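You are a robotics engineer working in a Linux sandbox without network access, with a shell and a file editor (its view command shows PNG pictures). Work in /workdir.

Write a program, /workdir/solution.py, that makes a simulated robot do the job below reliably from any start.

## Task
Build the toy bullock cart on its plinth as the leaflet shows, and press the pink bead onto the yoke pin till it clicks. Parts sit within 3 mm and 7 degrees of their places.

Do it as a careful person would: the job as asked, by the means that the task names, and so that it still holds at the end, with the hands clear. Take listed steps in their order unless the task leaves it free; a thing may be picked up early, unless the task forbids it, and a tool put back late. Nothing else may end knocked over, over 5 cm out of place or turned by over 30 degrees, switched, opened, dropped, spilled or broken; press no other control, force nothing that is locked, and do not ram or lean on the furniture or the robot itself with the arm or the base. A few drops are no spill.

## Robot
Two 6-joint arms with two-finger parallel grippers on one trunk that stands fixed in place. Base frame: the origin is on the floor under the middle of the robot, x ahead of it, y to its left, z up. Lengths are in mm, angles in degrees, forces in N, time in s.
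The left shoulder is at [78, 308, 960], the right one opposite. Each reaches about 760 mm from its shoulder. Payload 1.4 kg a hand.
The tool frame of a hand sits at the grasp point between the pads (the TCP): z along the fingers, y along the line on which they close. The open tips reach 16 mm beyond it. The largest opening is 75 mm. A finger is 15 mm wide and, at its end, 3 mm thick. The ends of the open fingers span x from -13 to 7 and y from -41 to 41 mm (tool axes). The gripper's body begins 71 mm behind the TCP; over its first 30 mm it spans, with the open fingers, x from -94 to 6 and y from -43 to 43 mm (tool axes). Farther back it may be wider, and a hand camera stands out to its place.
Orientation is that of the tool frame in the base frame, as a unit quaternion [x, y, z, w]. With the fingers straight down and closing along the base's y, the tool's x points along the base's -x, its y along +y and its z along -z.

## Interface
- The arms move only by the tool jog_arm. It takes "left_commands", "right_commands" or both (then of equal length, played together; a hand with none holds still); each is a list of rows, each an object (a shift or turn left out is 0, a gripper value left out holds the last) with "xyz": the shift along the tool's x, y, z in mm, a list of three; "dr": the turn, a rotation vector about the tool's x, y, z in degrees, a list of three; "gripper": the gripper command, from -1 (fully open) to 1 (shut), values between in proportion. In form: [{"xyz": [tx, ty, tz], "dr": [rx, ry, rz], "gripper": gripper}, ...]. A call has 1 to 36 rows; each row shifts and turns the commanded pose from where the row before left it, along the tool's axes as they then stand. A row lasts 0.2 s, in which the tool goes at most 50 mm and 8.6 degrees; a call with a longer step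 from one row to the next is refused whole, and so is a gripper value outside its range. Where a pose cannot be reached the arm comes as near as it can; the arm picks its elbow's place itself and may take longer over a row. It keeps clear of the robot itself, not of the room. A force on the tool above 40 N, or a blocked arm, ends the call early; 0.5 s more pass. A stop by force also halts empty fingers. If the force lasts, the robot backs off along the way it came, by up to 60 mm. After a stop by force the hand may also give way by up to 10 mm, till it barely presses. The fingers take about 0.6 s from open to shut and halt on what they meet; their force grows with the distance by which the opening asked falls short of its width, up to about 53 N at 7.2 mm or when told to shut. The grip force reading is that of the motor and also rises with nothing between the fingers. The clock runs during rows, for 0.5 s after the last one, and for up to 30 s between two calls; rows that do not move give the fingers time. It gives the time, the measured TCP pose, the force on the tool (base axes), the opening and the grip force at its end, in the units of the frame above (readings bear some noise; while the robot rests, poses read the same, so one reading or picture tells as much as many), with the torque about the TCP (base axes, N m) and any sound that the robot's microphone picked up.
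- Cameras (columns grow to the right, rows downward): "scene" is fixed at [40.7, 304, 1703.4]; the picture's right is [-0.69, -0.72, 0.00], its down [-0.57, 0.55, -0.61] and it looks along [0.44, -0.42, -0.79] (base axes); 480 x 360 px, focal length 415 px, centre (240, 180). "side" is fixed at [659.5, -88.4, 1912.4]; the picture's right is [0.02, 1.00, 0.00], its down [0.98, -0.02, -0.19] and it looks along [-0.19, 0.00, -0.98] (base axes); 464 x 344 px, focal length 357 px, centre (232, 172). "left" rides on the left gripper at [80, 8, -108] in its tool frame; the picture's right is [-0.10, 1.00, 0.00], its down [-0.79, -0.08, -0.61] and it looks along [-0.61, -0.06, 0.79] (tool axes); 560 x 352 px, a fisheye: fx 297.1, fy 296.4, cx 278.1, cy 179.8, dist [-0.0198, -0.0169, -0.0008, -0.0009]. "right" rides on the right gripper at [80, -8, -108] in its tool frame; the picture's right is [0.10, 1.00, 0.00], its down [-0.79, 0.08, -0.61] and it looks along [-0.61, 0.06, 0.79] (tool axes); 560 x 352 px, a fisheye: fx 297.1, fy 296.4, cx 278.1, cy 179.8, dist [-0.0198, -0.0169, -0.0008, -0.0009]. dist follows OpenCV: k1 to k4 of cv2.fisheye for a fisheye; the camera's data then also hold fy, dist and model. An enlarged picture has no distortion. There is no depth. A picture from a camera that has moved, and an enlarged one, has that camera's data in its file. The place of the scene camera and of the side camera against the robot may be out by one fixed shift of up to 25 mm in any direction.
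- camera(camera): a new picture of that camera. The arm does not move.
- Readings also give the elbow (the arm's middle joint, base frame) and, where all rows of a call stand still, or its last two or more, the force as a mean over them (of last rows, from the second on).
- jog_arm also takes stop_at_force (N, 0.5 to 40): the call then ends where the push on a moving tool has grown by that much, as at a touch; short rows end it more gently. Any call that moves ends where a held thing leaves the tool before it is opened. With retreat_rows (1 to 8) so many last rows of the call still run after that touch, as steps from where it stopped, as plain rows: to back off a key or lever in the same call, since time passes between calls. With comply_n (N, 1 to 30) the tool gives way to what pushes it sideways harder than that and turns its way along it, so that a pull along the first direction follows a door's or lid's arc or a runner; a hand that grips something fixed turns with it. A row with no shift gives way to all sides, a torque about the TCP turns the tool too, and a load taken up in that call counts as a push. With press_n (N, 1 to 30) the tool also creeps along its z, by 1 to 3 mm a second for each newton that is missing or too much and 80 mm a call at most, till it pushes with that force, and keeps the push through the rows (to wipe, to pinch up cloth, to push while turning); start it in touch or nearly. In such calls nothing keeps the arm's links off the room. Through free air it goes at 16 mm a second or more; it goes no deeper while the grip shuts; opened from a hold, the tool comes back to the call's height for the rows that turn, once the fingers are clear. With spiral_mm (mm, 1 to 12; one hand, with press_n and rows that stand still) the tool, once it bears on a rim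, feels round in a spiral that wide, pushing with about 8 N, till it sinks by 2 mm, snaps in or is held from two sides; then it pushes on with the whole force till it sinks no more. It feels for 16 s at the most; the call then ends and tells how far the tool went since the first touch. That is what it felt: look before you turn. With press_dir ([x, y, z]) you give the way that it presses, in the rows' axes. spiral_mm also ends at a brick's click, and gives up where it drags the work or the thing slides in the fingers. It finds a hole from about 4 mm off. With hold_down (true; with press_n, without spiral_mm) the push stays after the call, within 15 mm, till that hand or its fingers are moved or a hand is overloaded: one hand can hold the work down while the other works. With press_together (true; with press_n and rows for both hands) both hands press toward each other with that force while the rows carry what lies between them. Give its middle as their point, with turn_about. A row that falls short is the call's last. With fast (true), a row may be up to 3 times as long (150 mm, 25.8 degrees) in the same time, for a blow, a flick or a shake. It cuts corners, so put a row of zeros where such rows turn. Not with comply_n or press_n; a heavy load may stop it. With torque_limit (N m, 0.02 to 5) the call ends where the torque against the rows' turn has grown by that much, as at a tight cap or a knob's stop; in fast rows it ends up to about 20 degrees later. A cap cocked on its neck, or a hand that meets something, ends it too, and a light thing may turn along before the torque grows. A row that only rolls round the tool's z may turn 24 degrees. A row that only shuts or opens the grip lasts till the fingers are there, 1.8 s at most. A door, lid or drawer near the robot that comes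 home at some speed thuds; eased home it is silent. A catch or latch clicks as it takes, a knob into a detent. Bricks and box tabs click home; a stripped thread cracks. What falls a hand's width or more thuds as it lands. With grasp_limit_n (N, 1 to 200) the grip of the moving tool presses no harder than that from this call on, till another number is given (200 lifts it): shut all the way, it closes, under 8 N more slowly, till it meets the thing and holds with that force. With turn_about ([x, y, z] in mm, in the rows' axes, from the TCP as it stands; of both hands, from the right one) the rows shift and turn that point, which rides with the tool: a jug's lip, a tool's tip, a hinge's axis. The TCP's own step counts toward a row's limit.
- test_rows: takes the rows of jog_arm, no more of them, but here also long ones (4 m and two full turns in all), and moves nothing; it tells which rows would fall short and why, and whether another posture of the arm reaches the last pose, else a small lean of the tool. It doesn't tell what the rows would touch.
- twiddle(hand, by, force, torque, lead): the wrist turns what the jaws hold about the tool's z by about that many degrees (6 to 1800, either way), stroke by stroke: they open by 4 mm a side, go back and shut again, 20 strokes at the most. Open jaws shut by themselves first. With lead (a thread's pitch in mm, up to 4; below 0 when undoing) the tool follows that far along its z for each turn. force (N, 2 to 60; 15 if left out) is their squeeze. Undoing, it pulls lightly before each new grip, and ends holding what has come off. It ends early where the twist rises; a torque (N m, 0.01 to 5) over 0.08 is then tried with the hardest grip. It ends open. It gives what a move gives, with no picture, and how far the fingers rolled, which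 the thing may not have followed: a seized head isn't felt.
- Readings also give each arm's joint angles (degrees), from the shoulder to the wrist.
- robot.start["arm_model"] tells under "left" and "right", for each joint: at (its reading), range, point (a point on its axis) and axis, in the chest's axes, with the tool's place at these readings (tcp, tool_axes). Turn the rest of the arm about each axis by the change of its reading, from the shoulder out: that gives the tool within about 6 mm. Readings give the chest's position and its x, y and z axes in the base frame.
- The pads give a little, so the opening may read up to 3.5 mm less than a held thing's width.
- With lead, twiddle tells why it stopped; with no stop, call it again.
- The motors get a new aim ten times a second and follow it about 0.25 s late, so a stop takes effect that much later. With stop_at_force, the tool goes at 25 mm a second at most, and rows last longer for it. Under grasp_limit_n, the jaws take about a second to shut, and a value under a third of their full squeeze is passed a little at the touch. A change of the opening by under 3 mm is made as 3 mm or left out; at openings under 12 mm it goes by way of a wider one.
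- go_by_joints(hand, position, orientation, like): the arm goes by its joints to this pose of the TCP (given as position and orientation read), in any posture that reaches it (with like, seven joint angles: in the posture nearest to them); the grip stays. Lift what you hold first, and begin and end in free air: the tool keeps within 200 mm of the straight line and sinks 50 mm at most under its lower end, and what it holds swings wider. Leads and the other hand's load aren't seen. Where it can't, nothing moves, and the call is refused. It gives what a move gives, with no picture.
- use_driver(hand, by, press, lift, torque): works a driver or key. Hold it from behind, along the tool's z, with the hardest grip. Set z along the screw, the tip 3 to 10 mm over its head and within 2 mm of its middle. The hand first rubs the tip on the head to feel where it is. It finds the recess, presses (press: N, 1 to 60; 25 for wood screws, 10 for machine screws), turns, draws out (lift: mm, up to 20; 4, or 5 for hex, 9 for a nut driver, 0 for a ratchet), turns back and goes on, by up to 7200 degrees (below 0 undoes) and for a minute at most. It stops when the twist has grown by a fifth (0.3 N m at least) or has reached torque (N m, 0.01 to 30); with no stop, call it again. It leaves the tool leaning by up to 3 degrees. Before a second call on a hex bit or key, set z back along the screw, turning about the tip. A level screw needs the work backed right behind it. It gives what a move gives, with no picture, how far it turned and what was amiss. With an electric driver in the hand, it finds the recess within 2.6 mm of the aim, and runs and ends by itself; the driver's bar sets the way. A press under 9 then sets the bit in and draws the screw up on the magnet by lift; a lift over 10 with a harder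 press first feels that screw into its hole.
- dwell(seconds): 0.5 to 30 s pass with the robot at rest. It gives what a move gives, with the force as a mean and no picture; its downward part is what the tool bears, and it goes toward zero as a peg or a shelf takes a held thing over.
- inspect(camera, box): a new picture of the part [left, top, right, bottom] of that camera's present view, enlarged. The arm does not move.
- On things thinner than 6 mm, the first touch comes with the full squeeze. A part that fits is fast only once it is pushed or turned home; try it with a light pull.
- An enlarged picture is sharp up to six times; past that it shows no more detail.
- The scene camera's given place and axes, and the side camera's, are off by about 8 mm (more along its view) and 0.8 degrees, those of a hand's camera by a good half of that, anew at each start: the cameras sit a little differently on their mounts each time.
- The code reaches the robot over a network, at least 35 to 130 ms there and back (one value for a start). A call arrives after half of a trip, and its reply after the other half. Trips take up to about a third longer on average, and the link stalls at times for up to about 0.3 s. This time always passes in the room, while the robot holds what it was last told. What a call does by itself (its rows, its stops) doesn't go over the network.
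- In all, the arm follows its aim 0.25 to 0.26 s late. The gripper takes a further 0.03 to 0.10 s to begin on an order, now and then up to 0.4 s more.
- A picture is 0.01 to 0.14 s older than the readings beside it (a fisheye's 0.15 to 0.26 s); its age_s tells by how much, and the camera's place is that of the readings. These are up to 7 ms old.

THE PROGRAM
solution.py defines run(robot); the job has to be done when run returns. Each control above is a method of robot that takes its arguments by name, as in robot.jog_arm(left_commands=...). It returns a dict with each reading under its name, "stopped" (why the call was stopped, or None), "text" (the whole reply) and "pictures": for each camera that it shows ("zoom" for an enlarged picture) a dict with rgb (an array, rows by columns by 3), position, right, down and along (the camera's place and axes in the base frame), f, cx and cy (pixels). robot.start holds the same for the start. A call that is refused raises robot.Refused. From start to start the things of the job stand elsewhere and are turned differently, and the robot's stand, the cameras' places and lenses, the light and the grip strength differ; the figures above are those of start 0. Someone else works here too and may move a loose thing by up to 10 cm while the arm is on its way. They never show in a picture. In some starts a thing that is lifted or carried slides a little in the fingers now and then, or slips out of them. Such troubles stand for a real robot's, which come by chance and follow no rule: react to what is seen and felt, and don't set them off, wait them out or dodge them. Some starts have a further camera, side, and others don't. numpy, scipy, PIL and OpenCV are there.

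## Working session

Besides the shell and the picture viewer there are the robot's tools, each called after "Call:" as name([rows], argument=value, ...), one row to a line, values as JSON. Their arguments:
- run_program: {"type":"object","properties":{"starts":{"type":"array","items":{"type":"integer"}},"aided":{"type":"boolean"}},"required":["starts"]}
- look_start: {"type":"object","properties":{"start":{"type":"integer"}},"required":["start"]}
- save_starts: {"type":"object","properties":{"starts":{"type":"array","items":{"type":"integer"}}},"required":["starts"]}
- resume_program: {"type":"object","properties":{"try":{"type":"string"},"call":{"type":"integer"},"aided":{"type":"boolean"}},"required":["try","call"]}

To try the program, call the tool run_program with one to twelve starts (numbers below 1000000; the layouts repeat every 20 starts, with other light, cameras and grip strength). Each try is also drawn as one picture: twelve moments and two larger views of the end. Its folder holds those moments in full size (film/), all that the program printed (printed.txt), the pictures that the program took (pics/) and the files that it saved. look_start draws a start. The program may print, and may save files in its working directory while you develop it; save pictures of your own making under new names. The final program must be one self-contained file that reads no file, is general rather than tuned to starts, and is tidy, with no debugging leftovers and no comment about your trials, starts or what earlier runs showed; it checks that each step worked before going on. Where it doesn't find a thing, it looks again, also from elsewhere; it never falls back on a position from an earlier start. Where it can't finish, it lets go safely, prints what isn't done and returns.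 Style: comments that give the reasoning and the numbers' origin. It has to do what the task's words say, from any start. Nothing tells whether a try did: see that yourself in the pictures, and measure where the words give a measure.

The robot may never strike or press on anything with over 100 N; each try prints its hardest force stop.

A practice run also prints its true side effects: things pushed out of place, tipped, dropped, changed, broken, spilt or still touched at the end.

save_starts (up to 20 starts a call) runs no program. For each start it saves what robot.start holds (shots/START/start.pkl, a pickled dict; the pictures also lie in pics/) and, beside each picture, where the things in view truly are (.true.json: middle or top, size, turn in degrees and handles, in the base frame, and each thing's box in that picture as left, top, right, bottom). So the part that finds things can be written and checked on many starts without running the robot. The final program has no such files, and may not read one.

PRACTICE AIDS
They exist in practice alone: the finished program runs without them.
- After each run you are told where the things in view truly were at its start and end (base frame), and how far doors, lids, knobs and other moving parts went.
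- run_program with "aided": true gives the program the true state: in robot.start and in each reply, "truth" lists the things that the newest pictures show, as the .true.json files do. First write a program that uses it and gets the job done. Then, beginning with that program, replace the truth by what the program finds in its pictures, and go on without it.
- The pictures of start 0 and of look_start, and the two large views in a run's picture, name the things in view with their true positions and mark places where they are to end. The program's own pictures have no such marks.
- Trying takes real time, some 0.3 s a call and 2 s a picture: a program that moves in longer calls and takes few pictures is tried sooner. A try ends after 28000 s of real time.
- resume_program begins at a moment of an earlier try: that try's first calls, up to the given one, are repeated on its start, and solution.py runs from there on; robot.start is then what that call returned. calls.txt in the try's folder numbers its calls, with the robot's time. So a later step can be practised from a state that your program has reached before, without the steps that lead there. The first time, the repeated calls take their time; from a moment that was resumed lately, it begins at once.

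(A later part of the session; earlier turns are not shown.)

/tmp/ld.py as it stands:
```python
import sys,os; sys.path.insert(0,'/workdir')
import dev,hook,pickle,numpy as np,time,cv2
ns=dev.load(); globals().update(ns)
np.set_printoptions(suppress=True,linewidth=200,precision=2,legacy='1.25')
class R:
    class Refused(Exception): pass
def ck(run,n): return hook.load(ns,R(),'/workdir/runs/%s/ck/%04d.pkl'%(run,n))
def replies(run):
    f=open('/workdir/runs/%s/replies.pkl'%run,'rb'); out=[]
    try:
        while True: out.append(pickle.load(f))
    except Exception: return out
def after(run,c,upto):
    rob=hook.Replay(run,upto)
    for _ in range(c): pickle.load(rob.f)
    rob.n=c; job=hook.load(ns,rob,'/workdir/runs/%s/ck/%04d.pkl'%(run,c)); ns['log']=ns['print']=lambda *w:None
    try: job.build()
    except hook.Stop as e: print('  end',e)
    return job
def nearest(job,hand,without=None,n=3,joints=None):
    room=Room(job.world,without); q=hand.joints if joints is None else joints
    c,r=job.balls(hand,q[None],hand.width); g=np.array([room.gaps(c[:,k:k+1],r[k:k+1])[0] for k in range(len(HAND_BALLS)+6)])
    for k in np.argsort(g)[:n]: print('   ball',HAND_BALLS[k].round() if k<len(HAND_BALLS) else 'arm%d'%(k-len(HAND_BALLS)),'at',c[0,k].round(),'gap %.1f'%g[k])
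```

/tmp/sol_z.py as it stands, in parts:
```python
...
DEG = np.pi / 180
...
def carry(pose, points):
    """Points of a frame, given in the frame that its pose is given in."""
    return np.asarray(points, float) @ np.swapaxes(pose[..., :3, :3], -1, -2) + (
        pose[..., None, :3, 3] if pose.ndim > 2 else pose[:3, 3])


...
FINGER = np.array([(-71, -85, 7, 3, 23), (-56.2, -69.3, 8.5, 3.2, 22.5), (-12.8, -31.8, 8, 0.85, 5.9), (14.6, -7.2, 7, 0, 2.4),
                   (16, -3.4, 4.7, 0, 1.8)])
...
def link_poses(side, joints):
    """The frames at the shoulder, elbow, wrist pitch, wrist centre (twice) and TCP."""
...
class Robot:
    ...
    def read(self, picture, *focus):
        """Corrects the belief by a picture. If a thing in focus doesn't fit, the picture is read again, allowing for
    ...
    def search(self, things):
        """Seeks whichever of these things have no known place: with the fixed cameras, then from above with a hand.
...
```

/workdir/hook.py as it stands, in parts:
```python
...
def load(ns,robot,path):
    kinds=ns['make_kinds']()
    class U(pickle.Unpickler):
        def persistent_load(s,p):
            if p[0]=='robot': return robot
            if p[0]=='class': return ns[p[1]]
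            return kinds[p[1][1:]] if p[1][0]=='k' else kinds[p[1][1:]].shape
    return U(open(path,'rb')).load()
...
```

View /workdir/v/t2.png

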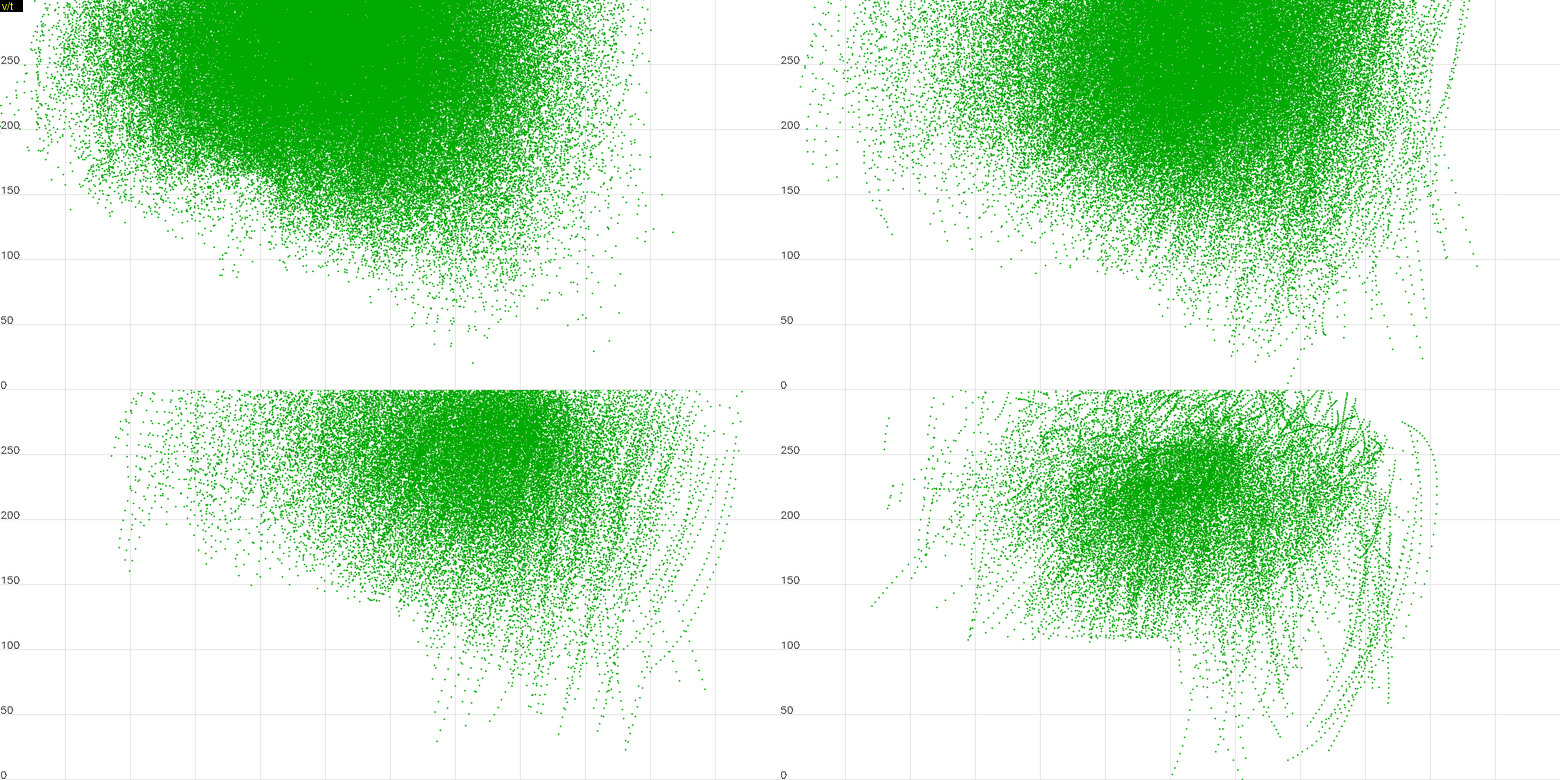

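```bash
cd /workdir; cat > /tmp/a.py <<'E'
exec(open('/tmp/ld.py').read())
import re
def cloud():
    f=[]
    for s in (1,-1):
        for lv in FINGER:
            for x in lv[1:3]:
                for y in lv[3:]: f.append((x,s*(37.5+y),lv[0],0))
    p=[(x,y,z,0) for x in (-94,6) for y in (-43,43) for z in (-71,-101)]
    m=[(-44,0,z,30) for z in (-110,-140,-166)]
    c=[(80,0,-114,20),(40,0,-119,10)]
    return [np.array(v,float) for v in (f,p,m,c)]
G=cloud()
def W(q):
    T=link_poses(-1,q)[-1]; return [carry(T,g[:,:3]) for g in G]
def d(w,X,Zt,g):
    p=w[g]; q=np.stack([p[...,0]-X,p[...,2]-Zt],-1)
    v=(np.linalg.norm(np.maximum(q,0),axis=-1)+np.minimum(q.max(-1),0)-G[g][:,3]); i=v.argmin(1)
    return v.min(1),p[np.arange(len(p)),i]
for run in ('030_start1',):
    out=pickle.load(open('/workdir/runs/%s/out.pkl'%run,'rb'))
    for n,(q,t) in enumerate(out):
        m=re.search(r'\(row (\d+): ([^;]*)',t)
        hit=bool(m); k=int(m.group(1))-1 if m else len(q)
        w=W(q); D=[d(w,165,860,g) for g in range(4)]
        best=np.min([x[0] for x in D[:3]],0)
        if best[:k].min()<-12:
            j=best[:k].argmin(); g=np.argmin([x[0][j] for x in D[:3]]); print(n,'deep free',best[j].round(),'g',g,D[g][1][j].round(),'hit later' if hit else '', 'z',link_poses(-1,q[j])[-1][:3,2].round(1),'tcp',link_poses(-1,q[j])[-1][:3,3].round())
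        if hit and best[k]>12:
            print(n,'   far hit',best[k].round(),[ (x[0][k].round(),x[1][k].round().tolist()) for x in D],(q[k]/DEG).round())
E
python /tmp/a.py | cut -c1-250 | head -130
```

```text
4    far hit 51.0 [(63.0, [228.0, -56.0, 815.0]), (51.0, [216.0, -54.0, 847.0]), (67.0, [243.0, -42.0, 918.0]), (-19.0, [155.0, -114.0, 861.0])] [ 58.  31. 118.  41. -46.  40.]
5    far hit 71.0 [(71.0, [151.0, -300.0, 931.0]), (140.0, [147.0, -168.0, 1000.0]), (158.0, [152.0, -227.0, 1048.0]), (196.0, [239.0, -315.0, 1063.0])] [ 41. -32. 137.  81.  -5. -93.]
7 deep free -45.0 g 1 [ 120. -252.  736.] hit later z [ 0.3 -0.9 -0.1] tcp [ 246. -319.  757.]
9    far hit 61.0 [(61.0, [187.0, -192.0, 917.0]), (67.0, [118.0, -142.0, 927.0]), (104.0, [116.0, -180.0, 994.0]), (179.0, [175.0, -206.0, 1049.0])] [ 77. -17. 145.  73. -30. -68.]
11    far hit 67.0 [(67.0, [204.0, 201.0, 914.0]), (73.0, [170.0, 157.0, 933.0]), (102.0, [191.0, 110.0, 989.0]), (-8.0, [160.0, 84.0, 872.0])] [ 75.  24. 123. -39. -23.  11.]
21    far hit 43.0 [(43.0, [191.0, -365.0, 894.0]), (79.0, [162.0, -388.0, 939.0]), (105.0, [196.0, -432.0, 991.0]), (125.0, [134.0, -325.0, 1005.0])] [-55. -13. 143.  51.  40.   8.]
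23 deep free -51.0 g 0 [ 114. -537.  777.] hit later z [ 0.   0.8 -0.6] tcp [ 201. -445.  778.]
31    far hit 65.0 [(80.0, [236.0, 215.0, 896.0]), (68.0, [221.0, 184.0, 899.0]), (65.0, [216.0, 101.0, 940.0]), (-3.0, [182.0, 162.0, 825.0])] [ 69.  41. 110. -36. -29.  47.]
57    far hit 80.0 [(80.0, [245.0, -383.0, 838.0]), (85.0, [250.0, -361.0, 835.0]), (111.0, [306.0, -309.0, 831.0]), (-2.0, [183.0, -294.0, 820.0])] [  8.  35. 138.  17. -51.  22.]
58    far hit 33.0 [(33.0, [160.0, -285.0, 893.0]), (117.0, [159.0, -379.0, 977.0]), (135.0, [183.0, -323.0, 1024.0]), (149.0, [159.0, -202.0, 1029.0])] [-13. -40. 146.  64.   5.  67.]
63 deep free -21.0 g 0 [ 144. -164.  776.] hit later z [-0.4  0.9 -0.3] tcp [ 186. -156.  785.]
76 deep free -18.0 g 2 [ 177. -512.  803.] hit later z [ 0.4  0.9 -0.2] tcp [ 262. -364.  820.]
80    far hit 25.0 [(25.0, [180.0, -304.0, 881.0]), (73.0, [152.0, -366.0, 933.0]), (116.0, [176.0, -368.0, 1005.0]), (81.0, [61.0, -357.0, 961.0])] [-48. -16. 145.  76.  46. -61.]
83    far hit 12.0 [(12.0, [177.0, -14.0, 855.0]), (24.0, [189.0, -1.0, 856.0]), (60.0, [238.0, 14.0, 913.0]), (-18.0, [149.0, 86.0, 862.0])] [ 64.  34. 105.  48. -25. 104.]
87    far hit 73.0 [(76.0, [223.0, 148.0, 909.0]), (73.0, [199.0, 129.0, 925.0]), (101.0, [216.0, 96.0, 980.0]), (-9.0, [161.0, 73.0, 871.0])] [ 75.  29. 104.  14. -59.  44.]
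95    far hit 24.0 [(24.0, [189.0, -339.0, 843.0]), (32.0, [197.0, -359.0, 839.0]), (66.0, [261.0, -402.0, 838.0]), (-42.0, [143.0, -434.0, 814.0])] [-36.  43. 127.  53.  38. -71.]
104    far hit 44.0 [(44.0, [126.0, -251.0, 904.0]), (131.0, [119.0, -253.0, 991.0]), (141.0, [161.0, -204.0, 1031.0]), (155.0, [161.0, -328.0, 1035.0])] [ 44. -31. 140.  69.  -1. -46.]
114    far hit 12.0 [(15.0, [180.0, 110.0, 854.0]), (12.0, [177.0, 76.0, 862.0]), (37.0, [195.0, 7.0, 920.0]), (-12.0, [173.0, 29.0, 789.0])] [ 66.  34. 137. -60. -10.  18.]
120    far hit 46.0 [(46.0, [185.0, -240.0, 901.0]), (127.0, [176.0, -237.0, 986.0]), (154.0, [233.0, -263.0, 1031.0]), (143.0, [115.0, -300.0, 1023.0])] [ 12. -23. 137.  61.  -1.  -5.]
131    far hit 69.0 [(69.0, [234.0, -184.0, 730.0]), (76.0, [241.0, -258.0, 774.0]), (105.0, [300.0, -268.0, 822.0]), (-6.0, [179.0, -268.0, 845.0])] [ -3.  39. 137.  17.  56.  -4.]
139    far hit 55.0 [(55.0, [121.0, -367.0, 915.0]), (138.0, [117.0, -342.0, 998.0]), (162.0, [141.0, -391.0, 1052.0]), (147.0, [182.0, -276.0, 1026.0])] [-43. -42. 140.  70. -11.  65.]
140    far hit 34.0 [(35.0, [200.0, 24.0, 834.0]), (34.0, [199.0, -9.0, 844.0]), (47.0, [230.0, -75.0, 902.0]), (-11.0, [174.0, -62.0, 780.0])] [ 53.  31. 148. -56.   5.  23.]
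144    far hit 49.0 [(49.0, [202.0, 211.0, 892.0]), (57.0, [203.0, 191.0, 902.0]), (90.0, [225.0, 151.0, 964.0]), (-14.0, [159.0, 113.0, 866.0])] [ 73.  35.  99.  -1. -31.  28.]
152    far hit 83.0 [(83.0, [203.0, -153.0, 934.0]), (136.0, [224.0, -258.0, 983.0]), (172.0, [229.0, -225.0, 1051.0]), (114.0, [130.0, -273.0, 994.0])] [ 17. -33. 141.  46.  23.  -8.]
161 deep free -17.0 g 2 [ 178. -459.  823.]  z [ 0.6  0.8 -0.2] tcp [ 252. -319.  756.]
162 deep free -42.0 g 0 [ 123. -316.  779.] hit later z [-0.1 -1.  -0.2] tcp [ 180. -375.  768.]
165    far hit 40.0 [(46.0, [211.0, 25.0, 856.0]), (40.0, [196.0, 37.0, 885.0]), (75.0, [235.0, 46.0, 939.0]), (-10.0, [156.0, 113.0, 870.0])] [ 68.  26. 115.  15. -40.  91.]
171    far hit 33.0 [(33.0, [144.0, -323.0, 893.0]), (115.0, [142.0, -291.0, 975.0]), (136.0, [198.0, -314.0, 1022.0]), (104.0, [169.0, -200.0, 984.0])] [  2. -28. 142.  70. -21.  80.]
175    far hit 60.0 [(60.0, [198.0, -224.0, 909.0]), (134.0, [180.0, -220.0, 993.0]), (162.0, [223.0, -259.0, 1043.0]), (140.0, [102.0, -268.0, 1020.0])] [ 15. -30. 138.  60.  -4.  11.]
182    far hit 27.0 [(27.0, [179.0, -402.0, 882.0]), (36.0, [201.0, -283.0, 864.0]), (59.0, [205.0, -281.0, 940.0]), (146.0, [236.0, -333.0, 999.0])] [ 18.  18. 140.  79. -29. -59.]
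218    far hit 34.0 [(51.0, [216.0, 20.0, 833.0]), (34.0, [198.0, 17.0, 863.0]), (61.0, [234.0, 16.0, 919.0]), (-18.0, [149.0, -54.0, 862.0])] [ 68.  33. 109.  41. -51.  40.]
227    far hit 30.0 [(30.0, [143.0, -140.0, 890.0]), (56.0, [182.0, -214.0, 914.0]), (98.0, [237.0, -202.0, 966.0]), (89.0, [140.0, -280.0, 969.0])] [ 15.  17. 133.  80.  61. -52.]
242    far hit 57.0 [(57.0, [219.0, -231.0, 879.0]), (98.0, [188.0, -207.0, 955.0]), (141.0, [232.0, -212.0, 1018.0]), (113.0, [123.0, -267.0, 993.0])] [ 34. -21. 140.  51. -24.   7.]
260    far hit 63.0 [(64.0, [224.0, -196.0, 885.0]), (63.0, [228.0, -113.0, 840.0]), (74.0, [256.0, -97.0, 909.0]), (-21.0, [147.0, -137.0, 859.0])] [ 50.  37. 116.  69. -48.  71.]
261 deep free -38.0 g 2 [ 157. -553.  834.] hit later z [ 0.7  0.3 -0.7] tcp [ 274. -469.  739.]
276    far hit 23.0 [(23.0, [164.0, 197.0, 883.0]), (35.0, [171.0, 179.0, 894.0]), (74.0, [208.0, 151.0, 955.0]), (-12.0, [144.0, 91.0, 868.0])] [ 74.  35. 100.   1. -18.  22.]
278    far hit 13.0 [(13.0, [165.0, -415.0, 873.0]), (61.0, [136.0, -433.0, 921.0]), (88.0, [169.0, -472.0, 977.0]), (101.0, [109.0, -363.0, 981.0])] [-67.  -7. 140.  50.  36.  -6.]
282    far hit 60.0 [(60.0, [223.0, 102.0, 876.0]), (62.0, [212.0, 79.0, 900.0]), (94.0, [256.0, 56.0, 944.0]), (-11.0, [173.0, 11.0, 863.0])] [ 65.  26. 114.   7. -29.  30.]
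289 deep free -31.0 g 0 [ 134. -331.  735.] hit later z [-0.5 -0.9 -0.1] tcp [ 171. -337.  756.]
298    far hit 121.0 [(121.0, [144.0, -62.0, 981.0]), (173.0, [79.0, -88.0, 1033.0]), (203.0, [61.0, -44.0, 1093.0]), (210.0, [99.0, -162.0, 1090.0])] [ 99. -10. 118.  58. -49. -15.]
300    far hit 55.0 [(80.0, [236.0, -381.0, 898.0]), (64.0, [208.0, -391.0, 906.0]), (55.0, [179.0, -471.0, 944.0]), (-3.0, [182.0, -407.0, 825.0])] [-55.   5. 162. -30.  74. -18.]
301 deep free -57.0 g 1 [ 108. -510.  798.] hit later z [ 0.2  0.7 -0.6] tcp [ 227. -433.  770.]
321 deep free -29.0 g 2 [ 166. -466.  809.]  z [ 0.7  0.7 -0.1] tcp [ 271. -332.  831.]
352    far hit 70.0 [(76.0, [235.0, 121.0, 889.0]), (70.0, [233.0, 87.0, 880.0]), (77.0, [271.0, 3.0, 877.0]), (-4.0, [181.0, 77.0, 811.0])] [ 55.  49. 127. -75.  15.  59.]
356    far hit 79.0 [(79.0, [214.0, -178.0, 922.0]), (93.0, [218.0, -299.0, 936.0]), (124.0, [202.0, -281.0, 1009.0]), (201.0, [227.0, -220.0, 1062.0])] [ -5. -15. 141.  77.  35.  88.]
365    far hit 23.0 [(23.0, [144.0, -309.0, 883.0]), (109.0, [131.0, -309.0, 969.0]), (127.0, [192.0, -319.0, 1015.0]), (126.0, [87.0, -385.0, 1006.0])] [ -9. -35. 146.  63.   2. -41.]
373    far hit 15.0 [(15.0, [138.0, -260.0, 875.0]), (102.0, [132.0, -263.0, 962.0]), (116.0, [187.0, -230.0, 1004.0]), (123.0, [148.0, -348.0, 1003.0])] [ 28. -28. 146.  61.   1. -43.]
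385    far hit 17.0 [(25.0, [190.0, 53.0, 838.0]), (17.0, [180.0, 36.0, 867.0]), (51.0, [217.0, 44.0, 921.0]), (-9.0, [176.0, -49.0, 850.0])] [ 70.  25. 124.  -4. -35.   3.]
391    far hit 70.0 [(76.0, [241.0, 16.0, 838.0]), (70.0, [234.0, -1.0, 868.0]), (97.0, [286.0, -30.0, 899.0]), (-11.0, [174.0, -62.0, 857.0])] [ 53.  27. 121.  19. -17.  36.]
392    far hit 25.0 [(130.0, [294.0, 303.0, 876.0]), (105.0, [265.0, 292.0, 894.0]), (25.0, [212.0, 216.0, 888.0]), (95.0, [270.0, 165.0, 830.0])] [ 74.  71.  72. -56. -64. -48.]
396 deep free -21.0 g 0 [ 144. -281.  757.] hit later z [ 0.1 -0.8 -0.6] tcp [ 245. -356.  762.]
404    far hit 32.0 [(156.0, [321.0, 153.0, 842.0]), (126.0, [291.0, 170.0, 853.0]), (32.0, [227.0, 219.0, 806.0]), (97.0, [282.0, 232.0, 684.0])] [ 72.  88.  58. -60. -73.   3.]
407    far hit 61.0 [(61.0, [226.0, -195.0, 860.0]), (66.0, [226.0, -169.0, 884.0]), (95.0, [284.0, -140.0, 899.0]), (-14.0, [171.0, -106.0, 861.0])] [ 40.  19. 132.  31. -24.  59.]
412    far hit 82.0 [(82.0, [247.0, 95.0, 863.0]), (84.0, [249.0, -16.0, 842.0]), (102.0, [295.0, 13.0, 881.0]), (-10.0, [172.0, 15.0, 867.0])] [ 51.  32. 122.  -6.  14.  55.]
415    far hit 36.0 [(36.0, [201.0, -315.0, 842.0]), (41.0, [206.0, -367.0, 866.0]), (72.0, [267.0, -412.0, 856.0]), (-37.0, [148.0, -435.0, 829.0])] [-38.  46. 120.  69.  44. -79.]
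426 deep free -15.0 g 1 [150.  38. 831.]  z [ 0.6 -0.5 -0.7] tcp [233. -25. 796.]
428 deep free -20.0 g 0 [ 145. -229.  751.]  z [-0.3 -1.  -0.1] tcp [ 224. -326.  769.]
439    far hit 74.0 [(86.0, [248.0, 71.0, 882.0]), (74.0, [225.0, 85.0, 904.0]), (98.0, [248.0, 116.0, 958.0]), (-11.0, [174.0, 142.0, 862.0])] [ 71.  36.  96.  17. -48.  66.]
447    far hit 111.0 [(111.0, [167.0, 220.0, 971.0]), (136.0, [48.0, 220.0, 996.0]), (174.0, [72.0, 193.0, 1064.0]), (215.0, [166.0, 119.0, 1095.0])] [ 93.  32.  80.  24. -38. -74.]
468    far hit 46.0 [(53.0, [218.0, 66.0, 808.0]), (46.0, [211.0, 39.0, 828.0]), (50.0, [232.0, -10.0, 905.0]), (-5.0, [180.0, -27.0, 782.0])] [ 59.  33. 132. -28. -14.  24.]
469    far hit 18.0 [(34.0, [199.0, 193.0, 842.0]), (22.0, [187.0, 161.0, 849.0]), (18.0, [185.0, 87.0, 904.0]), (-22.0, [163.0, 122.0, 776.0])] [ 72.  44. 117. -46. -31.  33.]
470    far hit 37.0 [(42.0, [207.0, 54.0, 790.0]), (37.0, [202.0, 57.0, 824.0]), (47.0, [227.0, 95.0, 904.0]), (-21.0, [164.0, -14.0, 856.0])] [ 67.  55.  82.  58. -38.  29.]
474 deep free -16.0 g 0 [ 149. -441.  733.] hit later z [-0.1  0.7 -0.7] tcp [ 213. -332.  725.]
483 deep free -18.0 g 0 [147. -60. 758.] hit later z [ 0.2 -0.5 -0.9] tcp [218. -95. 709.]
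488    far hit 103.0 [(103.0, [199.0, -381.0, 957.0]), (121.0, [192.0, -379.0, 978.0]), (162.0, [198.0, -407.0, 1049.0]), (126.0, [123.0, -319.0, 1006.0])] [-54. -29. 143.  50.  61.  -6.]
495    far hit 37.0 [(37.0, [202.0, -158.0, 764.0]), (61.0, [226.0, -114.0, 833.0]), (99.0, [294.0, -77.0, 833.0]), (-6.0, [179.0, -32.0, 847.0])] [ 46.  52.  99.  66. -11.  68.]
521    far hit 40.0 [(46.0, [211.0, -311.0, 853.0]), (40.0, [205.0, -283.0, 861.0]), (64.0, [239.0, -285.0, 919.0]), (-1.0, [122.0, -299.0, 879.0])] [ 22.   8. 152.  34. -69.  37.]
528    far hit 50.0 [(51.0, [204.0, -149.0, 894.0]), (50.0, [190.0, -38.0, 904.0]), (75.0, [209.0, -76.0, 955.0]), (-15.0, [124.0, -79.0, 865.0])] [ 66.   8. 134.  32. -50.  67.]
537    far hit 49.0 [(49.0, [189.0, -403.0, 902.0]), (117.0, [150.0, -417.0, 977.0]), (154.0, [192.0, -417.0, 1042.0]), (129.0, [97.0, -344.0, 1009.0])] [-49. -28. 138.  57.  25. -12.]
545    far hit 89.0 [(98.0, [234.0, -213.0, 930.0]), (89.0, [244.0, -130.0, 900.0]), (92.0, [196.0, -116.0, 978.0]), (-1.0, [184.0, -177.0, 859.0])] [ 54.   2. 145.  22. -76.  52.]
547    far hit 52.0 [(95.0, [260.0, -156.0, 822.0]), (79.0, [244.0, -126.0, 830.0]), (52.0, [246.0, -42.0, 867.0]), (-3.0, [182.0, -110.0, 772.0])] [ 54.  42. 121.  24. -54.  48.]
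553    far hit 47.0 [(47.0, [199.0, -213.0, 893.0]), (101.0, [189.0, -268.0, 958.0]), (144.0, [235.0, -263.0, 1019.0]), (132.0, [111.0, -252.0, 1012.0])] [  1. -25. 143.  51.  37.   9.]
561    far hit 79.0 [(79.0, [230.0, -290.0, 905.0]), (110.0, [202.0, -344.0, 964.0]), (154.0, [243.0, -358.0, 1027.0]), (136.0, [128.0, -312.0, 1016.0])] [-29. -16. 137.  60.  44.  -9.]
570    far hit 101.0 [(101.0, [229.0, -359.0, 938.0]), (115.0, [222.0, -355.0, 959.0]), (158.0, [237.0, -368.0, 1033.0]), (101.0, [142.0, -308.0, 981.0])] [-34. -29. 146.  37.  51.  -1.]
574    far hit 45.0 [(45.0, [210.0, -429.0, 766.0]), (57.0, [222.0, -422.0, 784.0]), (94.0, [289.0, -422.0, 820.0]), (-3.0, [182.0, -371.0, 855.0])] [-31.  38. 130.  29.  16.  -5.]
577 deep free -38.0 g 0 [ 127. -483.  802.]  z [ 0.2  0.5 -0.9] tcp [ 188. -421.  766.]
580 deep free -16.0 g 0 [ 149. -442.  749.]  z [-0.5  0.7 -0.5] tcp [ 178. -424.  776.]
585    far hit 82.0 [(82.0, [209.0, -341.0, 930.0]), (102.0, [209.0, -341.0, 952.0]), (146.0, [248.0, -360.0, 1016.0]), (125.0, [133.0, -314.0, 1005.0])] [-30. -13. 138.  57.  50. -11.]
```

```bash
cd /workdir; cat dry.py; cat x4.py
```

```text
"""kinematic dry run: plans every step of a layout and teleports the parts"""
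import sys,time; sys.path.insert(0,'/workdir')
import dev,numpy as np
NS=dev.load(); globals().update(NS); np.set_printoptions(suppress=True,linewidth=200,precision=2,legacy='1.25')
LL=dev.pk('/workdir/layouts'); OUT=[]
NS['log']=lambda *w: OUT.append(' '.join(map(str,w))) if w[0]=='plinth to' else None
KINDS=make_kinds(); NS['make_kinds']=lambda:KINDS
class Stub:
    class Refused(Exception): pass
    def __init__(s,start): s.start=dev.pk('/workdir/shots/%d/start'%start)
class Dry(Job):
    noise=1
    def __init__(s,start):
        super().__init__(Stub(start)); W=s.world; L=LL[start]; s.rng=np.random.default_rng(start); s.moves=0; s.fails=[]; s.total=0
        lo=L['tb'][1]; W.table.shape=Shape([box('table',(lo[0],lo[0]+900),(lo[1],lo[1]+1185),(-1,0))],50,100)
        for k,t in enumerate([W.table,W.leaflet,W.left_tray,W.right_tray,W.plinth]+W.parts):
            pose=L[k][1] if k in L else shift(600,-400,756)
            if t in W.racked: pass
            else: t.parent=None; t.local=pose
            W.scenery.append(t)
    def locate(s,t): pass
    def survey(s): pass
    def bring(s,part,goals):
        text=''; t0=time.time()
        try:
            for _ in range(5):
                route,hand,width,grasp=s.choose_grasp(part,goals); text+='' if route.spare==14 else ' s%d'%route.spare; tool=part.pose()@grasp; s.moves+=1
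                text+=' %s%.0f(%.0f)'%(hand.name[0].upper(),route.cost,angle_between(tool[:3,2],-Z)/DEG); s.total+=route.cost*(_==0)
                hand.stand(hand.joints_for(tool),width-1.3); part.grips.append((hand,grasp))
                err=turn(Y,s.rng.normal()*1.5*DEG*s.noise)@shift(s.rng.normal(size=3)*(1.2,0,1.2)*s.noise)
                part.parent,part.local,hand.held=hand,err@inverse(grasp),part
                try: station,copy=route.put(hand)
                finally: hand.held=None
                tool=station.pose()@copy@inverse(part.local); q=hand.joints_for(tool)
                text+='>%s(%.0f e%.0f)'%('' if goals and station in goals else 'via[%.0f %.0f %.1f]'%(*station.pose()[:2,3],station.pose()[2,2]),angle_between(tool[:3,2],-Z)/DEG,q[2]/DEG)
                part.must_click=part.must_click and station not in (goals or []); part.parent=station.base; part.local=station.local@copy; hand.stand(s.PARKED*(hand.side,1,1,1,1,1),75)
                if part.name=='bead' and station in (goals or []):
                    part.must_click=True; route,hand,width,grasp=s.choose_grasp(part,[station]); part.must_click=False; tool=part.pose()@grasp; hand.stand(hand.joints_for(tool),14)
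                    way=unit(0.35*tool[:3,2]-Z); T=link_poses(hand.side,hand.joints+1e-4*np.eye(7,6))[-1]@shift(inverse(grasp)[:3,3]); rates=(T[:6,:3,3]-T[6,:3,3])/1e-4
                    for F in range(10,36):
                        lead=F*(rates@way)/STIFFNESS; lead+=BAND*np.clip(3*lead/BAND,-1,1)
                        if np.linalg.norm(rotvec(inverse(T[6])@link_poses(hand.side,hand.joints+lead)[-1]))>19.7*DEG: break
                    text+=' PRESS lean %.0f e%.0f max %d N'%(angle_between(tool[:3,2],-Z)/DEG,hand.joints[2]/DEG,F-1)
                if goals is None or station in goals: return station
            raise Trouble('no nearer')
        except Trouble as e:
            text+=' FAIL '+str(e)[:40]; s.fails.append(part.name)
            if goals: part.parent=goals[0].base; part.local=goals[0].local; return goals[0]
            s.world.hide(part)
        finally: OUT.append('%s%s:%s'%(part.name.replace(' stake',''),'*'*(goals is None),text))
    def run(s):
        while True:
            name,step=s.next_step()
            if name=='check': return
            step()
if __name__=='__main__':
    for start in map(int,sys.argv[1:]):
        del OUT[:]; t=time.time(); job=Dry(start); job.run()
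        print('==',start,'moves',job.moves,'total %.0f'%job.total,'fails',job.fails,'%.0f s'%(time.time()-t)); print('  ',' | '.join(OUT),flush=True)


def experiment(job):
    import os, json, sys
    start = os.getcwd().split('start')[-1]
    plan = json.load(open('/workdir/plan.json'))
    plan = plan.get(start, plan.get('all', {}))
    if 'only' in plan:
        if not job.plinth_ready:
            try:
                job.place_plinth()
            except Trouble as trouble:
                log('TROUBLE', trouble); job.free_hands(False); job.place_plinth()
        steps = {name: stations for name, stations in leaflet_steps(job.world)}
        old = dict(job.steps)
        job.steps = [(name, old.get(name, steps[name])[:count]) for name, count in plan['only']]
    for p in job.world.parts: p.__dict__.setdefault('stuck', False)
    job.PATIENCE = plan.get('patience', 7)
    while True:
        try:
            job.build()
            return job.stand_clear()
        except Trouble:
            name = job.next_step()[0]
            log('TROUBLE', 'giving up on', name)
            if name in ('plinth', 'bed', 'check') or not plan.get('skip'):
                raise
            job.hands[0].robot.limit = 4400
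            job.steps = [step for step in job.steps if step[0] != name]
            job.free_hands(True)


def run(robot):
    import sys; sys.path.insert(0,'/workdir'); import hook
    hook.main(globals(),robot)
```

```bash
cd /workdir; cat src/h_move.py
```

```text
# ---------------------------------------------------------------- getting about, and looking

def around(point, radius):
    return point + radius * SPREAD_OUT


class Robot:
    """Both arms and all cameras, with what is known of the things."""

    PARKED = np.array([75, -5, 95, 80, 0, 0]) * DEG       # the left hand up and out to its side
    APART = 60      # a little nearer to each other, the robot holds the arms back by itself

    def __init__(self, robot):
        self.world = World()
        self.hands = [Hand(self.world, robot, name) for name in ('left', 'right')]
        self.cameras = [Camera(self.world, robot, name) for name in ('scene', 'side') if name in robot.start['pictures']]
        self.not_at = {name: [] for name in self.world.kinds}      # places that looked right from afar, and weren't
        self.unseen = collections.Counter()     # in how many pictures on end a thing has failed to show

    def other(self, hand):
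        return self.hands[hand is self.hands[0]]

    @staticmethod
    def balls(hand, joints, opening):
        """The balls that cover an arm and what it holds, in each of these postures."""
        centres, radii = arm_balls(hand.side, joints, np.full(len(joints), opening))
        tools = link_poses(hand.side, joints)[-1]
        if hand.held is not None:
            points = hand.held.shape.points
            points = np.vstack([points[(steps(100, 1) * len(points)).astype(int)], hand.held.shape.extremes[::2]])
            centres = np.hstack([centres, carry(tools @ hand.held.local, points)])
            radii = np.r_[radii, np.full(len(points), 2)]
        return carry(hand.true_pose(tools) @ inverse(tools), centres), radii

    def gaps_between_arms(self, hand, joints, others=()):
        """For each posture, the gap to the other arm as it stands and in the other postures given."""
        other = self.other(hand)
        (mine, radii), (theirs, their_radii) = (
            (centres[:, few], radii[few]) for centres, radii in (
                self.balls(hand, joints, OPEN), self.balls(other, np.array([other.joints, *others]), other.width))
            for few in [(radii > 10) | (np.arange(len(radii)) % 6 == 0)])
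        gaps = [(cdist(mine.reshape(-1, 3), centres) - their_radii).min(1) for centres in theirs]
        return (np.min(gaps, 0).reshape(len(joints), -1) - radii).min(1)

    def way_to(self, hand, goal, opening):
        """Postures that lead to the goal clear of all things, by raising or unfolding the arm if need be. The other
        arm is in the way only if it holds something. Returns the room to spare, the path and all postures along it."""
        room, best = Room(self.world, hand.held), (-np.inf,)
        detours = [(first, last, 0, 0) for first, last in sorted(itertools.product((0, 6, 13, 22, 34), repeat=2), key=sum)]
        detours += [(up, up, aside, out) for aside, out in ((0, 20), (0, 40), (20, 0), (40, 0), (30, 30)) for up in (0, 13)]
        for first, last, aside, out in detours:
            ends = [joints + DEG * np.array([hand.side * aside, -up, -out, 0, 0, 0])
                    for joints, up in ((hand.joints, first), (goal, last)) if up or aside or out]
            path = [hand.joints, *np.clip(np.reshape(ends, (-1, 6)), LOWEST - 5 * DEG, HIGHEST), goal]
            joints = np.vstack([np.linspace(a, b, int(abs(b - a).max() / (2 * DEG)) + 2) for a, b in zip(path, path[1:])])
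            centres, radii = self.balls(hand, joints, max(opening, hand.width))
            gaps = room.gaps(centres, radii)
            if self.other(hand).held is not None:
                gaps = np.minimum(gaps, self.gaps_between_arms(hand, joints) - self.APART + Room.FAR)
            # Near its ends a way can't be clearer than they are.
            travel = np.r_[0, np.cumsum(np.linalg.norm(np.diff(centres[:, 0], axis=0), axis=1))]
            needed = np.minimum(np.minimum(gaps[0] + 0.15 * travel, gaps[-1] + 0.15 * (travel[-1] - travel)), Room.FAR) - 4
            if (gaps - needed).min() > best[0]:
                best = (gaps - needed).min(), path[1:], joints
            if best[0] >= 0:
                break
        return best

    def travel(self, hand, goal, opening=None, elbow_room=50):
        """Takes an arm through free air to a posture. The other arm makes way, and leaves it that much room there."""
        if not np.all(np.isfinite(goal)):
            raise Trouble('the place is out of reach')
        _, path, joints = self.way_to(hand, goal, hand.width if opening is None else opening)
        gaps = self.gaps_between_arms(hand, joints)
        if gaps.min() < min(self.APART, gaps[0] - 5) or gaps[-1] < self.APART + elbow_room:
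            self.park(self.other(hand))
        hand.shunned.append(goal)       # it stays so unless the arm gets there
        hand.go(path, opening=opening)
        hand.shunned.pop()

    def park(self, hand):
        """Takes an empty hand out of the way; a part is never carried beyond the table."""
        goal = self.PARKED * (hand.side, 1, 1, 1, 1, 1)
        if hand.held is None and abs(goal - hand.joints).max() > 5 * DEG:
            hand.go(self.way_to(hand, goal, hand.width)[1])

    def viewpoints(self, hand, target, distances, steep, others):
        """For each direction of sight, the handiest posture in which the arm is clear of all else, with its cost."""
        azimuth, down, distance, roll = (grid.ravel() for grid in np.meshgrid(
            np.arange(-180, 180, 15) * DEG, np.arange(12, 90, 11) * DEG, distances, np.arange(0, 360, 30) * DEG, indexing='ij'))
        # The fingers fill one half of the picture, so the target goes into the other half.
        cameras = (shift(target) @ turn(Z, azimuth) @ turn(Y, down + 90 * DEG) @ turn(Z, roll)
                   @ shift(-distance[:, None] * Z) @ turn(X, -(10 + distance / 40) * DEG))
        joints = hand.joints_for(cameras @ inverse(hand.camera.local))
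        costs = np.nan_to_num(hand.strain(joints) + ((down / DEG - steep) / 25) ** 2 + (distance - distances[0]) / 150
                              + 0.6 * np.linalg.norm(joints - hand.joints, axis=-1), nan=np.inf, posinf=np.inf)
        by_roll = costs.reshape(-1, 12)
        usable = np.flatnonzero(by_roll < np.sort(by_roll)[:, 3:4])
        if len(usable) and self.other(hand).held is not None:
            usable = usable[self.gaps_between_arms(hand, joints[usable], others) > self.APART + 5]
        if len(usable):
            usable = usable[Room(self.world).gaps(*self.balls(hand, joints[usable], OPEN)) > 22]
        best = {(azimuth[k], down[k]): k for k in usable[np.argsort(-costs[usable])]}
        return [(costs[k], hand, joints[k]) for k in best.values()]

    def rank_views(self, hands, target, distances, steep, judge=None, sights=(), others=()):
        """Postures of these hands, if empty, in which the camera looks at the target from about that steeply above
        (degrees), best first. The judge tells the cost of what a camera would see; earlier lines of sight are shunned."""
        options = sum((self.viewpoints(hand, target, distances, steep, others) for hand in hands if hand.held is None), [])
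        ranked, real = [], self.world.remember()
        for cost, hand, joints in sorted(options, key=lambda option: option[0])[:60]:
            if cost < min([option[0] for option in ranked], default=np.inf) or len(ranked) < 4:
                hand.stand(joints, OPEN)
                sight = unit(target - hand.camera.pose()[:3, 3])
                cost += sum(5 * np.exp(-(angle_between(sight, other) / (30 * DEG)) ** 2) for other in sights)
                ranked.append((cost + (0 if judge is None else judge(hand.camera)), hand, joints, sight))
                self.world.restore(real)
        return sorted(ranked, key=lambda option: option[0])

    def take_view(self, ranked, sights):
        """Goes to the first of these views to which there is a clear way. Returns its camera, or None."""
        for _, hand, joints, sight in ranked[:8]:
            if self.way_to(hand, joints, OPEN)[0] > -8:
                self.travel(hand, joints, OPEN, 0)
                sights.append(sight)
                return hand.camera

    def view(self, things, points, distances, steep, sights):
        """Brings a hand's camera to where a picture of these points shows most of these things."""
        def judge(camera):
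            shown = [min(1, e.worth.sum() / 30) for e in self.world.edges(camera.preview(points), things, 50)]
            return 8 * (1 - sum(shown) / len(things))

        target = (points.min(0) + points.max(0)) / 2
        return self.take_view(self.rank_views(self.hands, target, distances, steep, judge if things else None, sights), sights)

    def look(self, camera, points, *focus):
        return self.read(camera.zoom(points), *focus)

    def read(self, picture, *focus):
        """Corrects the belief by a picture. If a thing in focus doesn't fit, the picture is read again, allowing for
        a small and then a large jolt. A part near it that fits badly is then set loose, too: knocked askew, it would drag
        its base along. The picture then tells each thing's support."""
        world, camera = self.world, picture.camera
        things = [thing for thing in world.scenery if isinstance(thing, Thing) and (not focus or thing.large or any(
            np.linalg.norm(thing.middle() - other.middle()) < other.shape.reach + 60 for other in focus))]
        things += [finger for hand in self.hands for finger in hand.fingers if camera.hand is not None]
        before, best, strays = world.remember(), -np.inf, []
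        for jolt in (0, 1, 3):
            for hand in self.hands:     # the joints have some play even at rest
                hand.wander(0.7 + 12 * jolt ** 2 * (hand is camera.hand or hand.held in focus))
            for thing in strays:
                thing.jolt(jolt if thing in focus else 3)
            edges = world.track(picture, things)
            support = {e.thing: e.support for e in edges}
            worth = sum(support.get(thing, world.FAIR) for thing in focus) - 0.03 * jolt
            if worth > best:
                best, picture.support, after = worth, support, world.remember()
                picture.edges, picture.jolt = edges, jolt  # DEV
            world.restore(before)
            strays += [thing for thing in dict.fromkeys([*focus, *world.parts]) if thing not in strays
                       and support.get(thing, 1) < thing.good - 0.05 * (jolt > 0)]
            if all(picture.support.get(thing, 1) >= thing.good - 0.07 * (jolt > 0) for thing in focus):
                break
        world.restore(after)
        for thing, support in picture.support.items():
            self.unseen[thing] = (self.unseen[thing] + 1) * (support < 0.33)
        return picture

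    def allowed(self, thing):
        """Where a thing can be: the trays stand to either side, the leaflet behind."""
        low, high = {'left tray': ((280, 50), (800, 570)), 'right tray': ((280, -600), (800, -80)), 'plinth': ((230, -350), (800, 300)),
                     'leaflet': ((680, -500), (1100, 500))}.get(thing.name, ((200, -750), (850, 750)))

        def allowed(points):
            fine = np.all((points[..., :2] > low) & (points[..., :2] < high), -1)
            if not thing.large:
                fine = fine & self.world.on_table(points, (8, 40))
            for place in self.not_at[thing.name]:
                fine = fine & (np.linalg.norm((points - place)[..., :2], axis=-1) > 18)
            return fine
        return allowed

    def seek_in(self, pictures, things):
        """Enters those things that these pictures show. Many a shadow looks a little like a tiny part, so faint
        matches of such parts are only returned, as hunches."""
        world, hunches = self.world, []
        all_odds = [Odds(picture, world.scenery) for picture in pictures]
        for thing in things:
            if thing not in world.scenery and world.find(thing, all_odds, self.allowed(thing)):
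                # Of a tray, a look from afar is enough.
                thing.checked = thing.large and thing is not world.plinth
                if thing.large:
                    for picture in pictures:
                        world.track(picture, [other for other in world.scenery if other.rides_on(thing)])
                elif thing.shape.reach < 20 and thing.merit < 0.48:
                    hunches.append((thing.merit, thing, thing.pose()))
                    world.lose(thing)
        return hunches

    @staticmethod
    def patch(x, y, half_x, half_y):
        return np.array([(x + a, y + b, z) for a in (-half_x, half_x) for b in (-half_y, half_y) for z in (TABLE_TOP, TABLE_TOP + 60)])

    def search(self, things):
        """Seeks whichever of these things have no known place: with the fixed cameras, then from above with a hand.
        What shows plainly nowhere is put where it looked most likely."""
        world, hunches = self.world, []

        def missing():
            return [thing for thing in things if thing not in world.scenery]

        for camera in self.cameras:
            if missing():
                for hand in self.hands:
                    self.park(hand)
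                pictures = [self.look(camera, self.patch(520, y, 260, 250)) for y in (-400, -30, 340)]
                wide = camera.zoom(self.patch(620, 0, 400, 700) + 250 * np.outer(np.arange(8) == 7, Z))
                if world.table not in world.scenery:
                    world.see_table(pictures + [wide])
                    self.seek_in(pictures, [world.left_tray, world.right_tray, world.plinth])
                    self.seek_in([wide], [world.leaflet])
                if camera.name == 'scene':      # the things found so far have corrected the camera's place
                    world.see_table(pictures + [wide])
                hunches += self.seek_in(pictures, things)
        edge = world.table.pose()[0, 3] + world.table.shape.points[:, 0].min()
        places = [np.array([edge + x, y, TABLE_TOP + 20]) for x in (110, 330) for y in (-480, -240, 0, 240, 480)]
        while missing() and places:
            # The search spreads from where the thing was last seen or, at first, from the side where such parts are kept.
            first = missing()[0]
            hint = first.middle() if first.local[:3, 3].any() else (500, 350 if first.name in ('linchpin', 'bead') else -450, TABLE_TOP)
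            points = self.patch(*places.pop(np.argmin(np.linalg.norm(np.subtract(places, hint), axis=1)))[:2], 140, 150)
            camera = self.view([], points, (300, 360), 70, [])
            if camera is not None:
                hunches += self.seek_in([self.look(camera, points)], things)
        for _, thing, pose in sorted(hunches, key=lambda hunch: -hunch[0]):
            if thing not in world.scenery:
                world.place(thing, None, pose, 10, 10)
        return not missing()

    def refind(self, thing, picture, radius):
        """Finds a thing anew near its believed place, however it may lie there."""
        world, place, before = self.world, thing.middle(), self.world.remember()
        end_for_end = shift(thing.shape.middle) @ turn(X, np.pi) @ shift(-thing.shape.middle)
        believed = [(None, thing.pose())] + [(None, thing.pose() @ end_for_end)] * thing.kind.round
        world.hide(thing)
        found = world.find(thing, [Odds(picture, world.scenery)],
                           lambda points: np.linalg.norm((points - place)[..., :2], axis=-1) < radius, believed)
        if not found:
            world.restore(before)
        thing.checked = found
        return found

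    def spot(self, camera, thing, points):
        """Whether a thing shows about where it is believed to be; in doubt it is sought anew around there."""
        picture = self.look(camera, points, thing)
        thing.support = picture.support.get(thing, 0)
        return (thing.support >= thing.good and self.world.overhang(thing) < 4) or self.refind(thing, picture, 20 + thing.shape.reach / 2)

    def inspect_closely(self, thing):
        """Whether the thing is near its believed place. One clear view is enough, or two poor ones that agree;
        a wider picture only tells where to look next."""
        sights, places, reach = [], [], thing.shape.reach
        thing.jolt(1 if thing.large else 4)
        for _ in range(4):
            points = around(thing.middle(), reach + 40)
            camera = self.view([thing], points, reach + np.array([170, 240, 320]), 70 if thing.parent is None else 50, sights)
            if camera is None:
                break
            if self.spot(camera, thing, points) if thing.large else self.refind(thing, self.look(camera, points), 45):
                if any(np.linalg.norm(thing.middle() - place) < 5 for place in places) and thing.support > thing.good - 0.12:
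                    return True
                if thing.support > thing.good - 0.03 and (reach > 20 or thing.merit > 0.26):
                    return True
                places.append(thing.middle())
            elif not (self.refind(thing, self.look(camera, around(thing.middle(), reach + 120)), 150)
                      or places or (thing.parent is not None and len(sights) < 2)):
                break
        return False

    def locate(self, thing):
        """Makes sure, from near by, where and how a thing lies."""
        if isinstance(thing.parent, Thing):
            self.locate(thing.parent)
        for _ in range(5):
            if thing in self.world.scenery and thing.checked:
                return
            if not self.search([thing]):
                break
            thing.checked = self.inspect_closely(thing)
            if not thing.checked:
                self.not_at[thing.name].append(thing.middle())
                self.world.lose(thing)
        self.not_at[thing.name] = []
        if not (thing in self.world.scenery and thing.checked):
            raise Trouble(f'the {thing.name} is nowhere to be seen')
```

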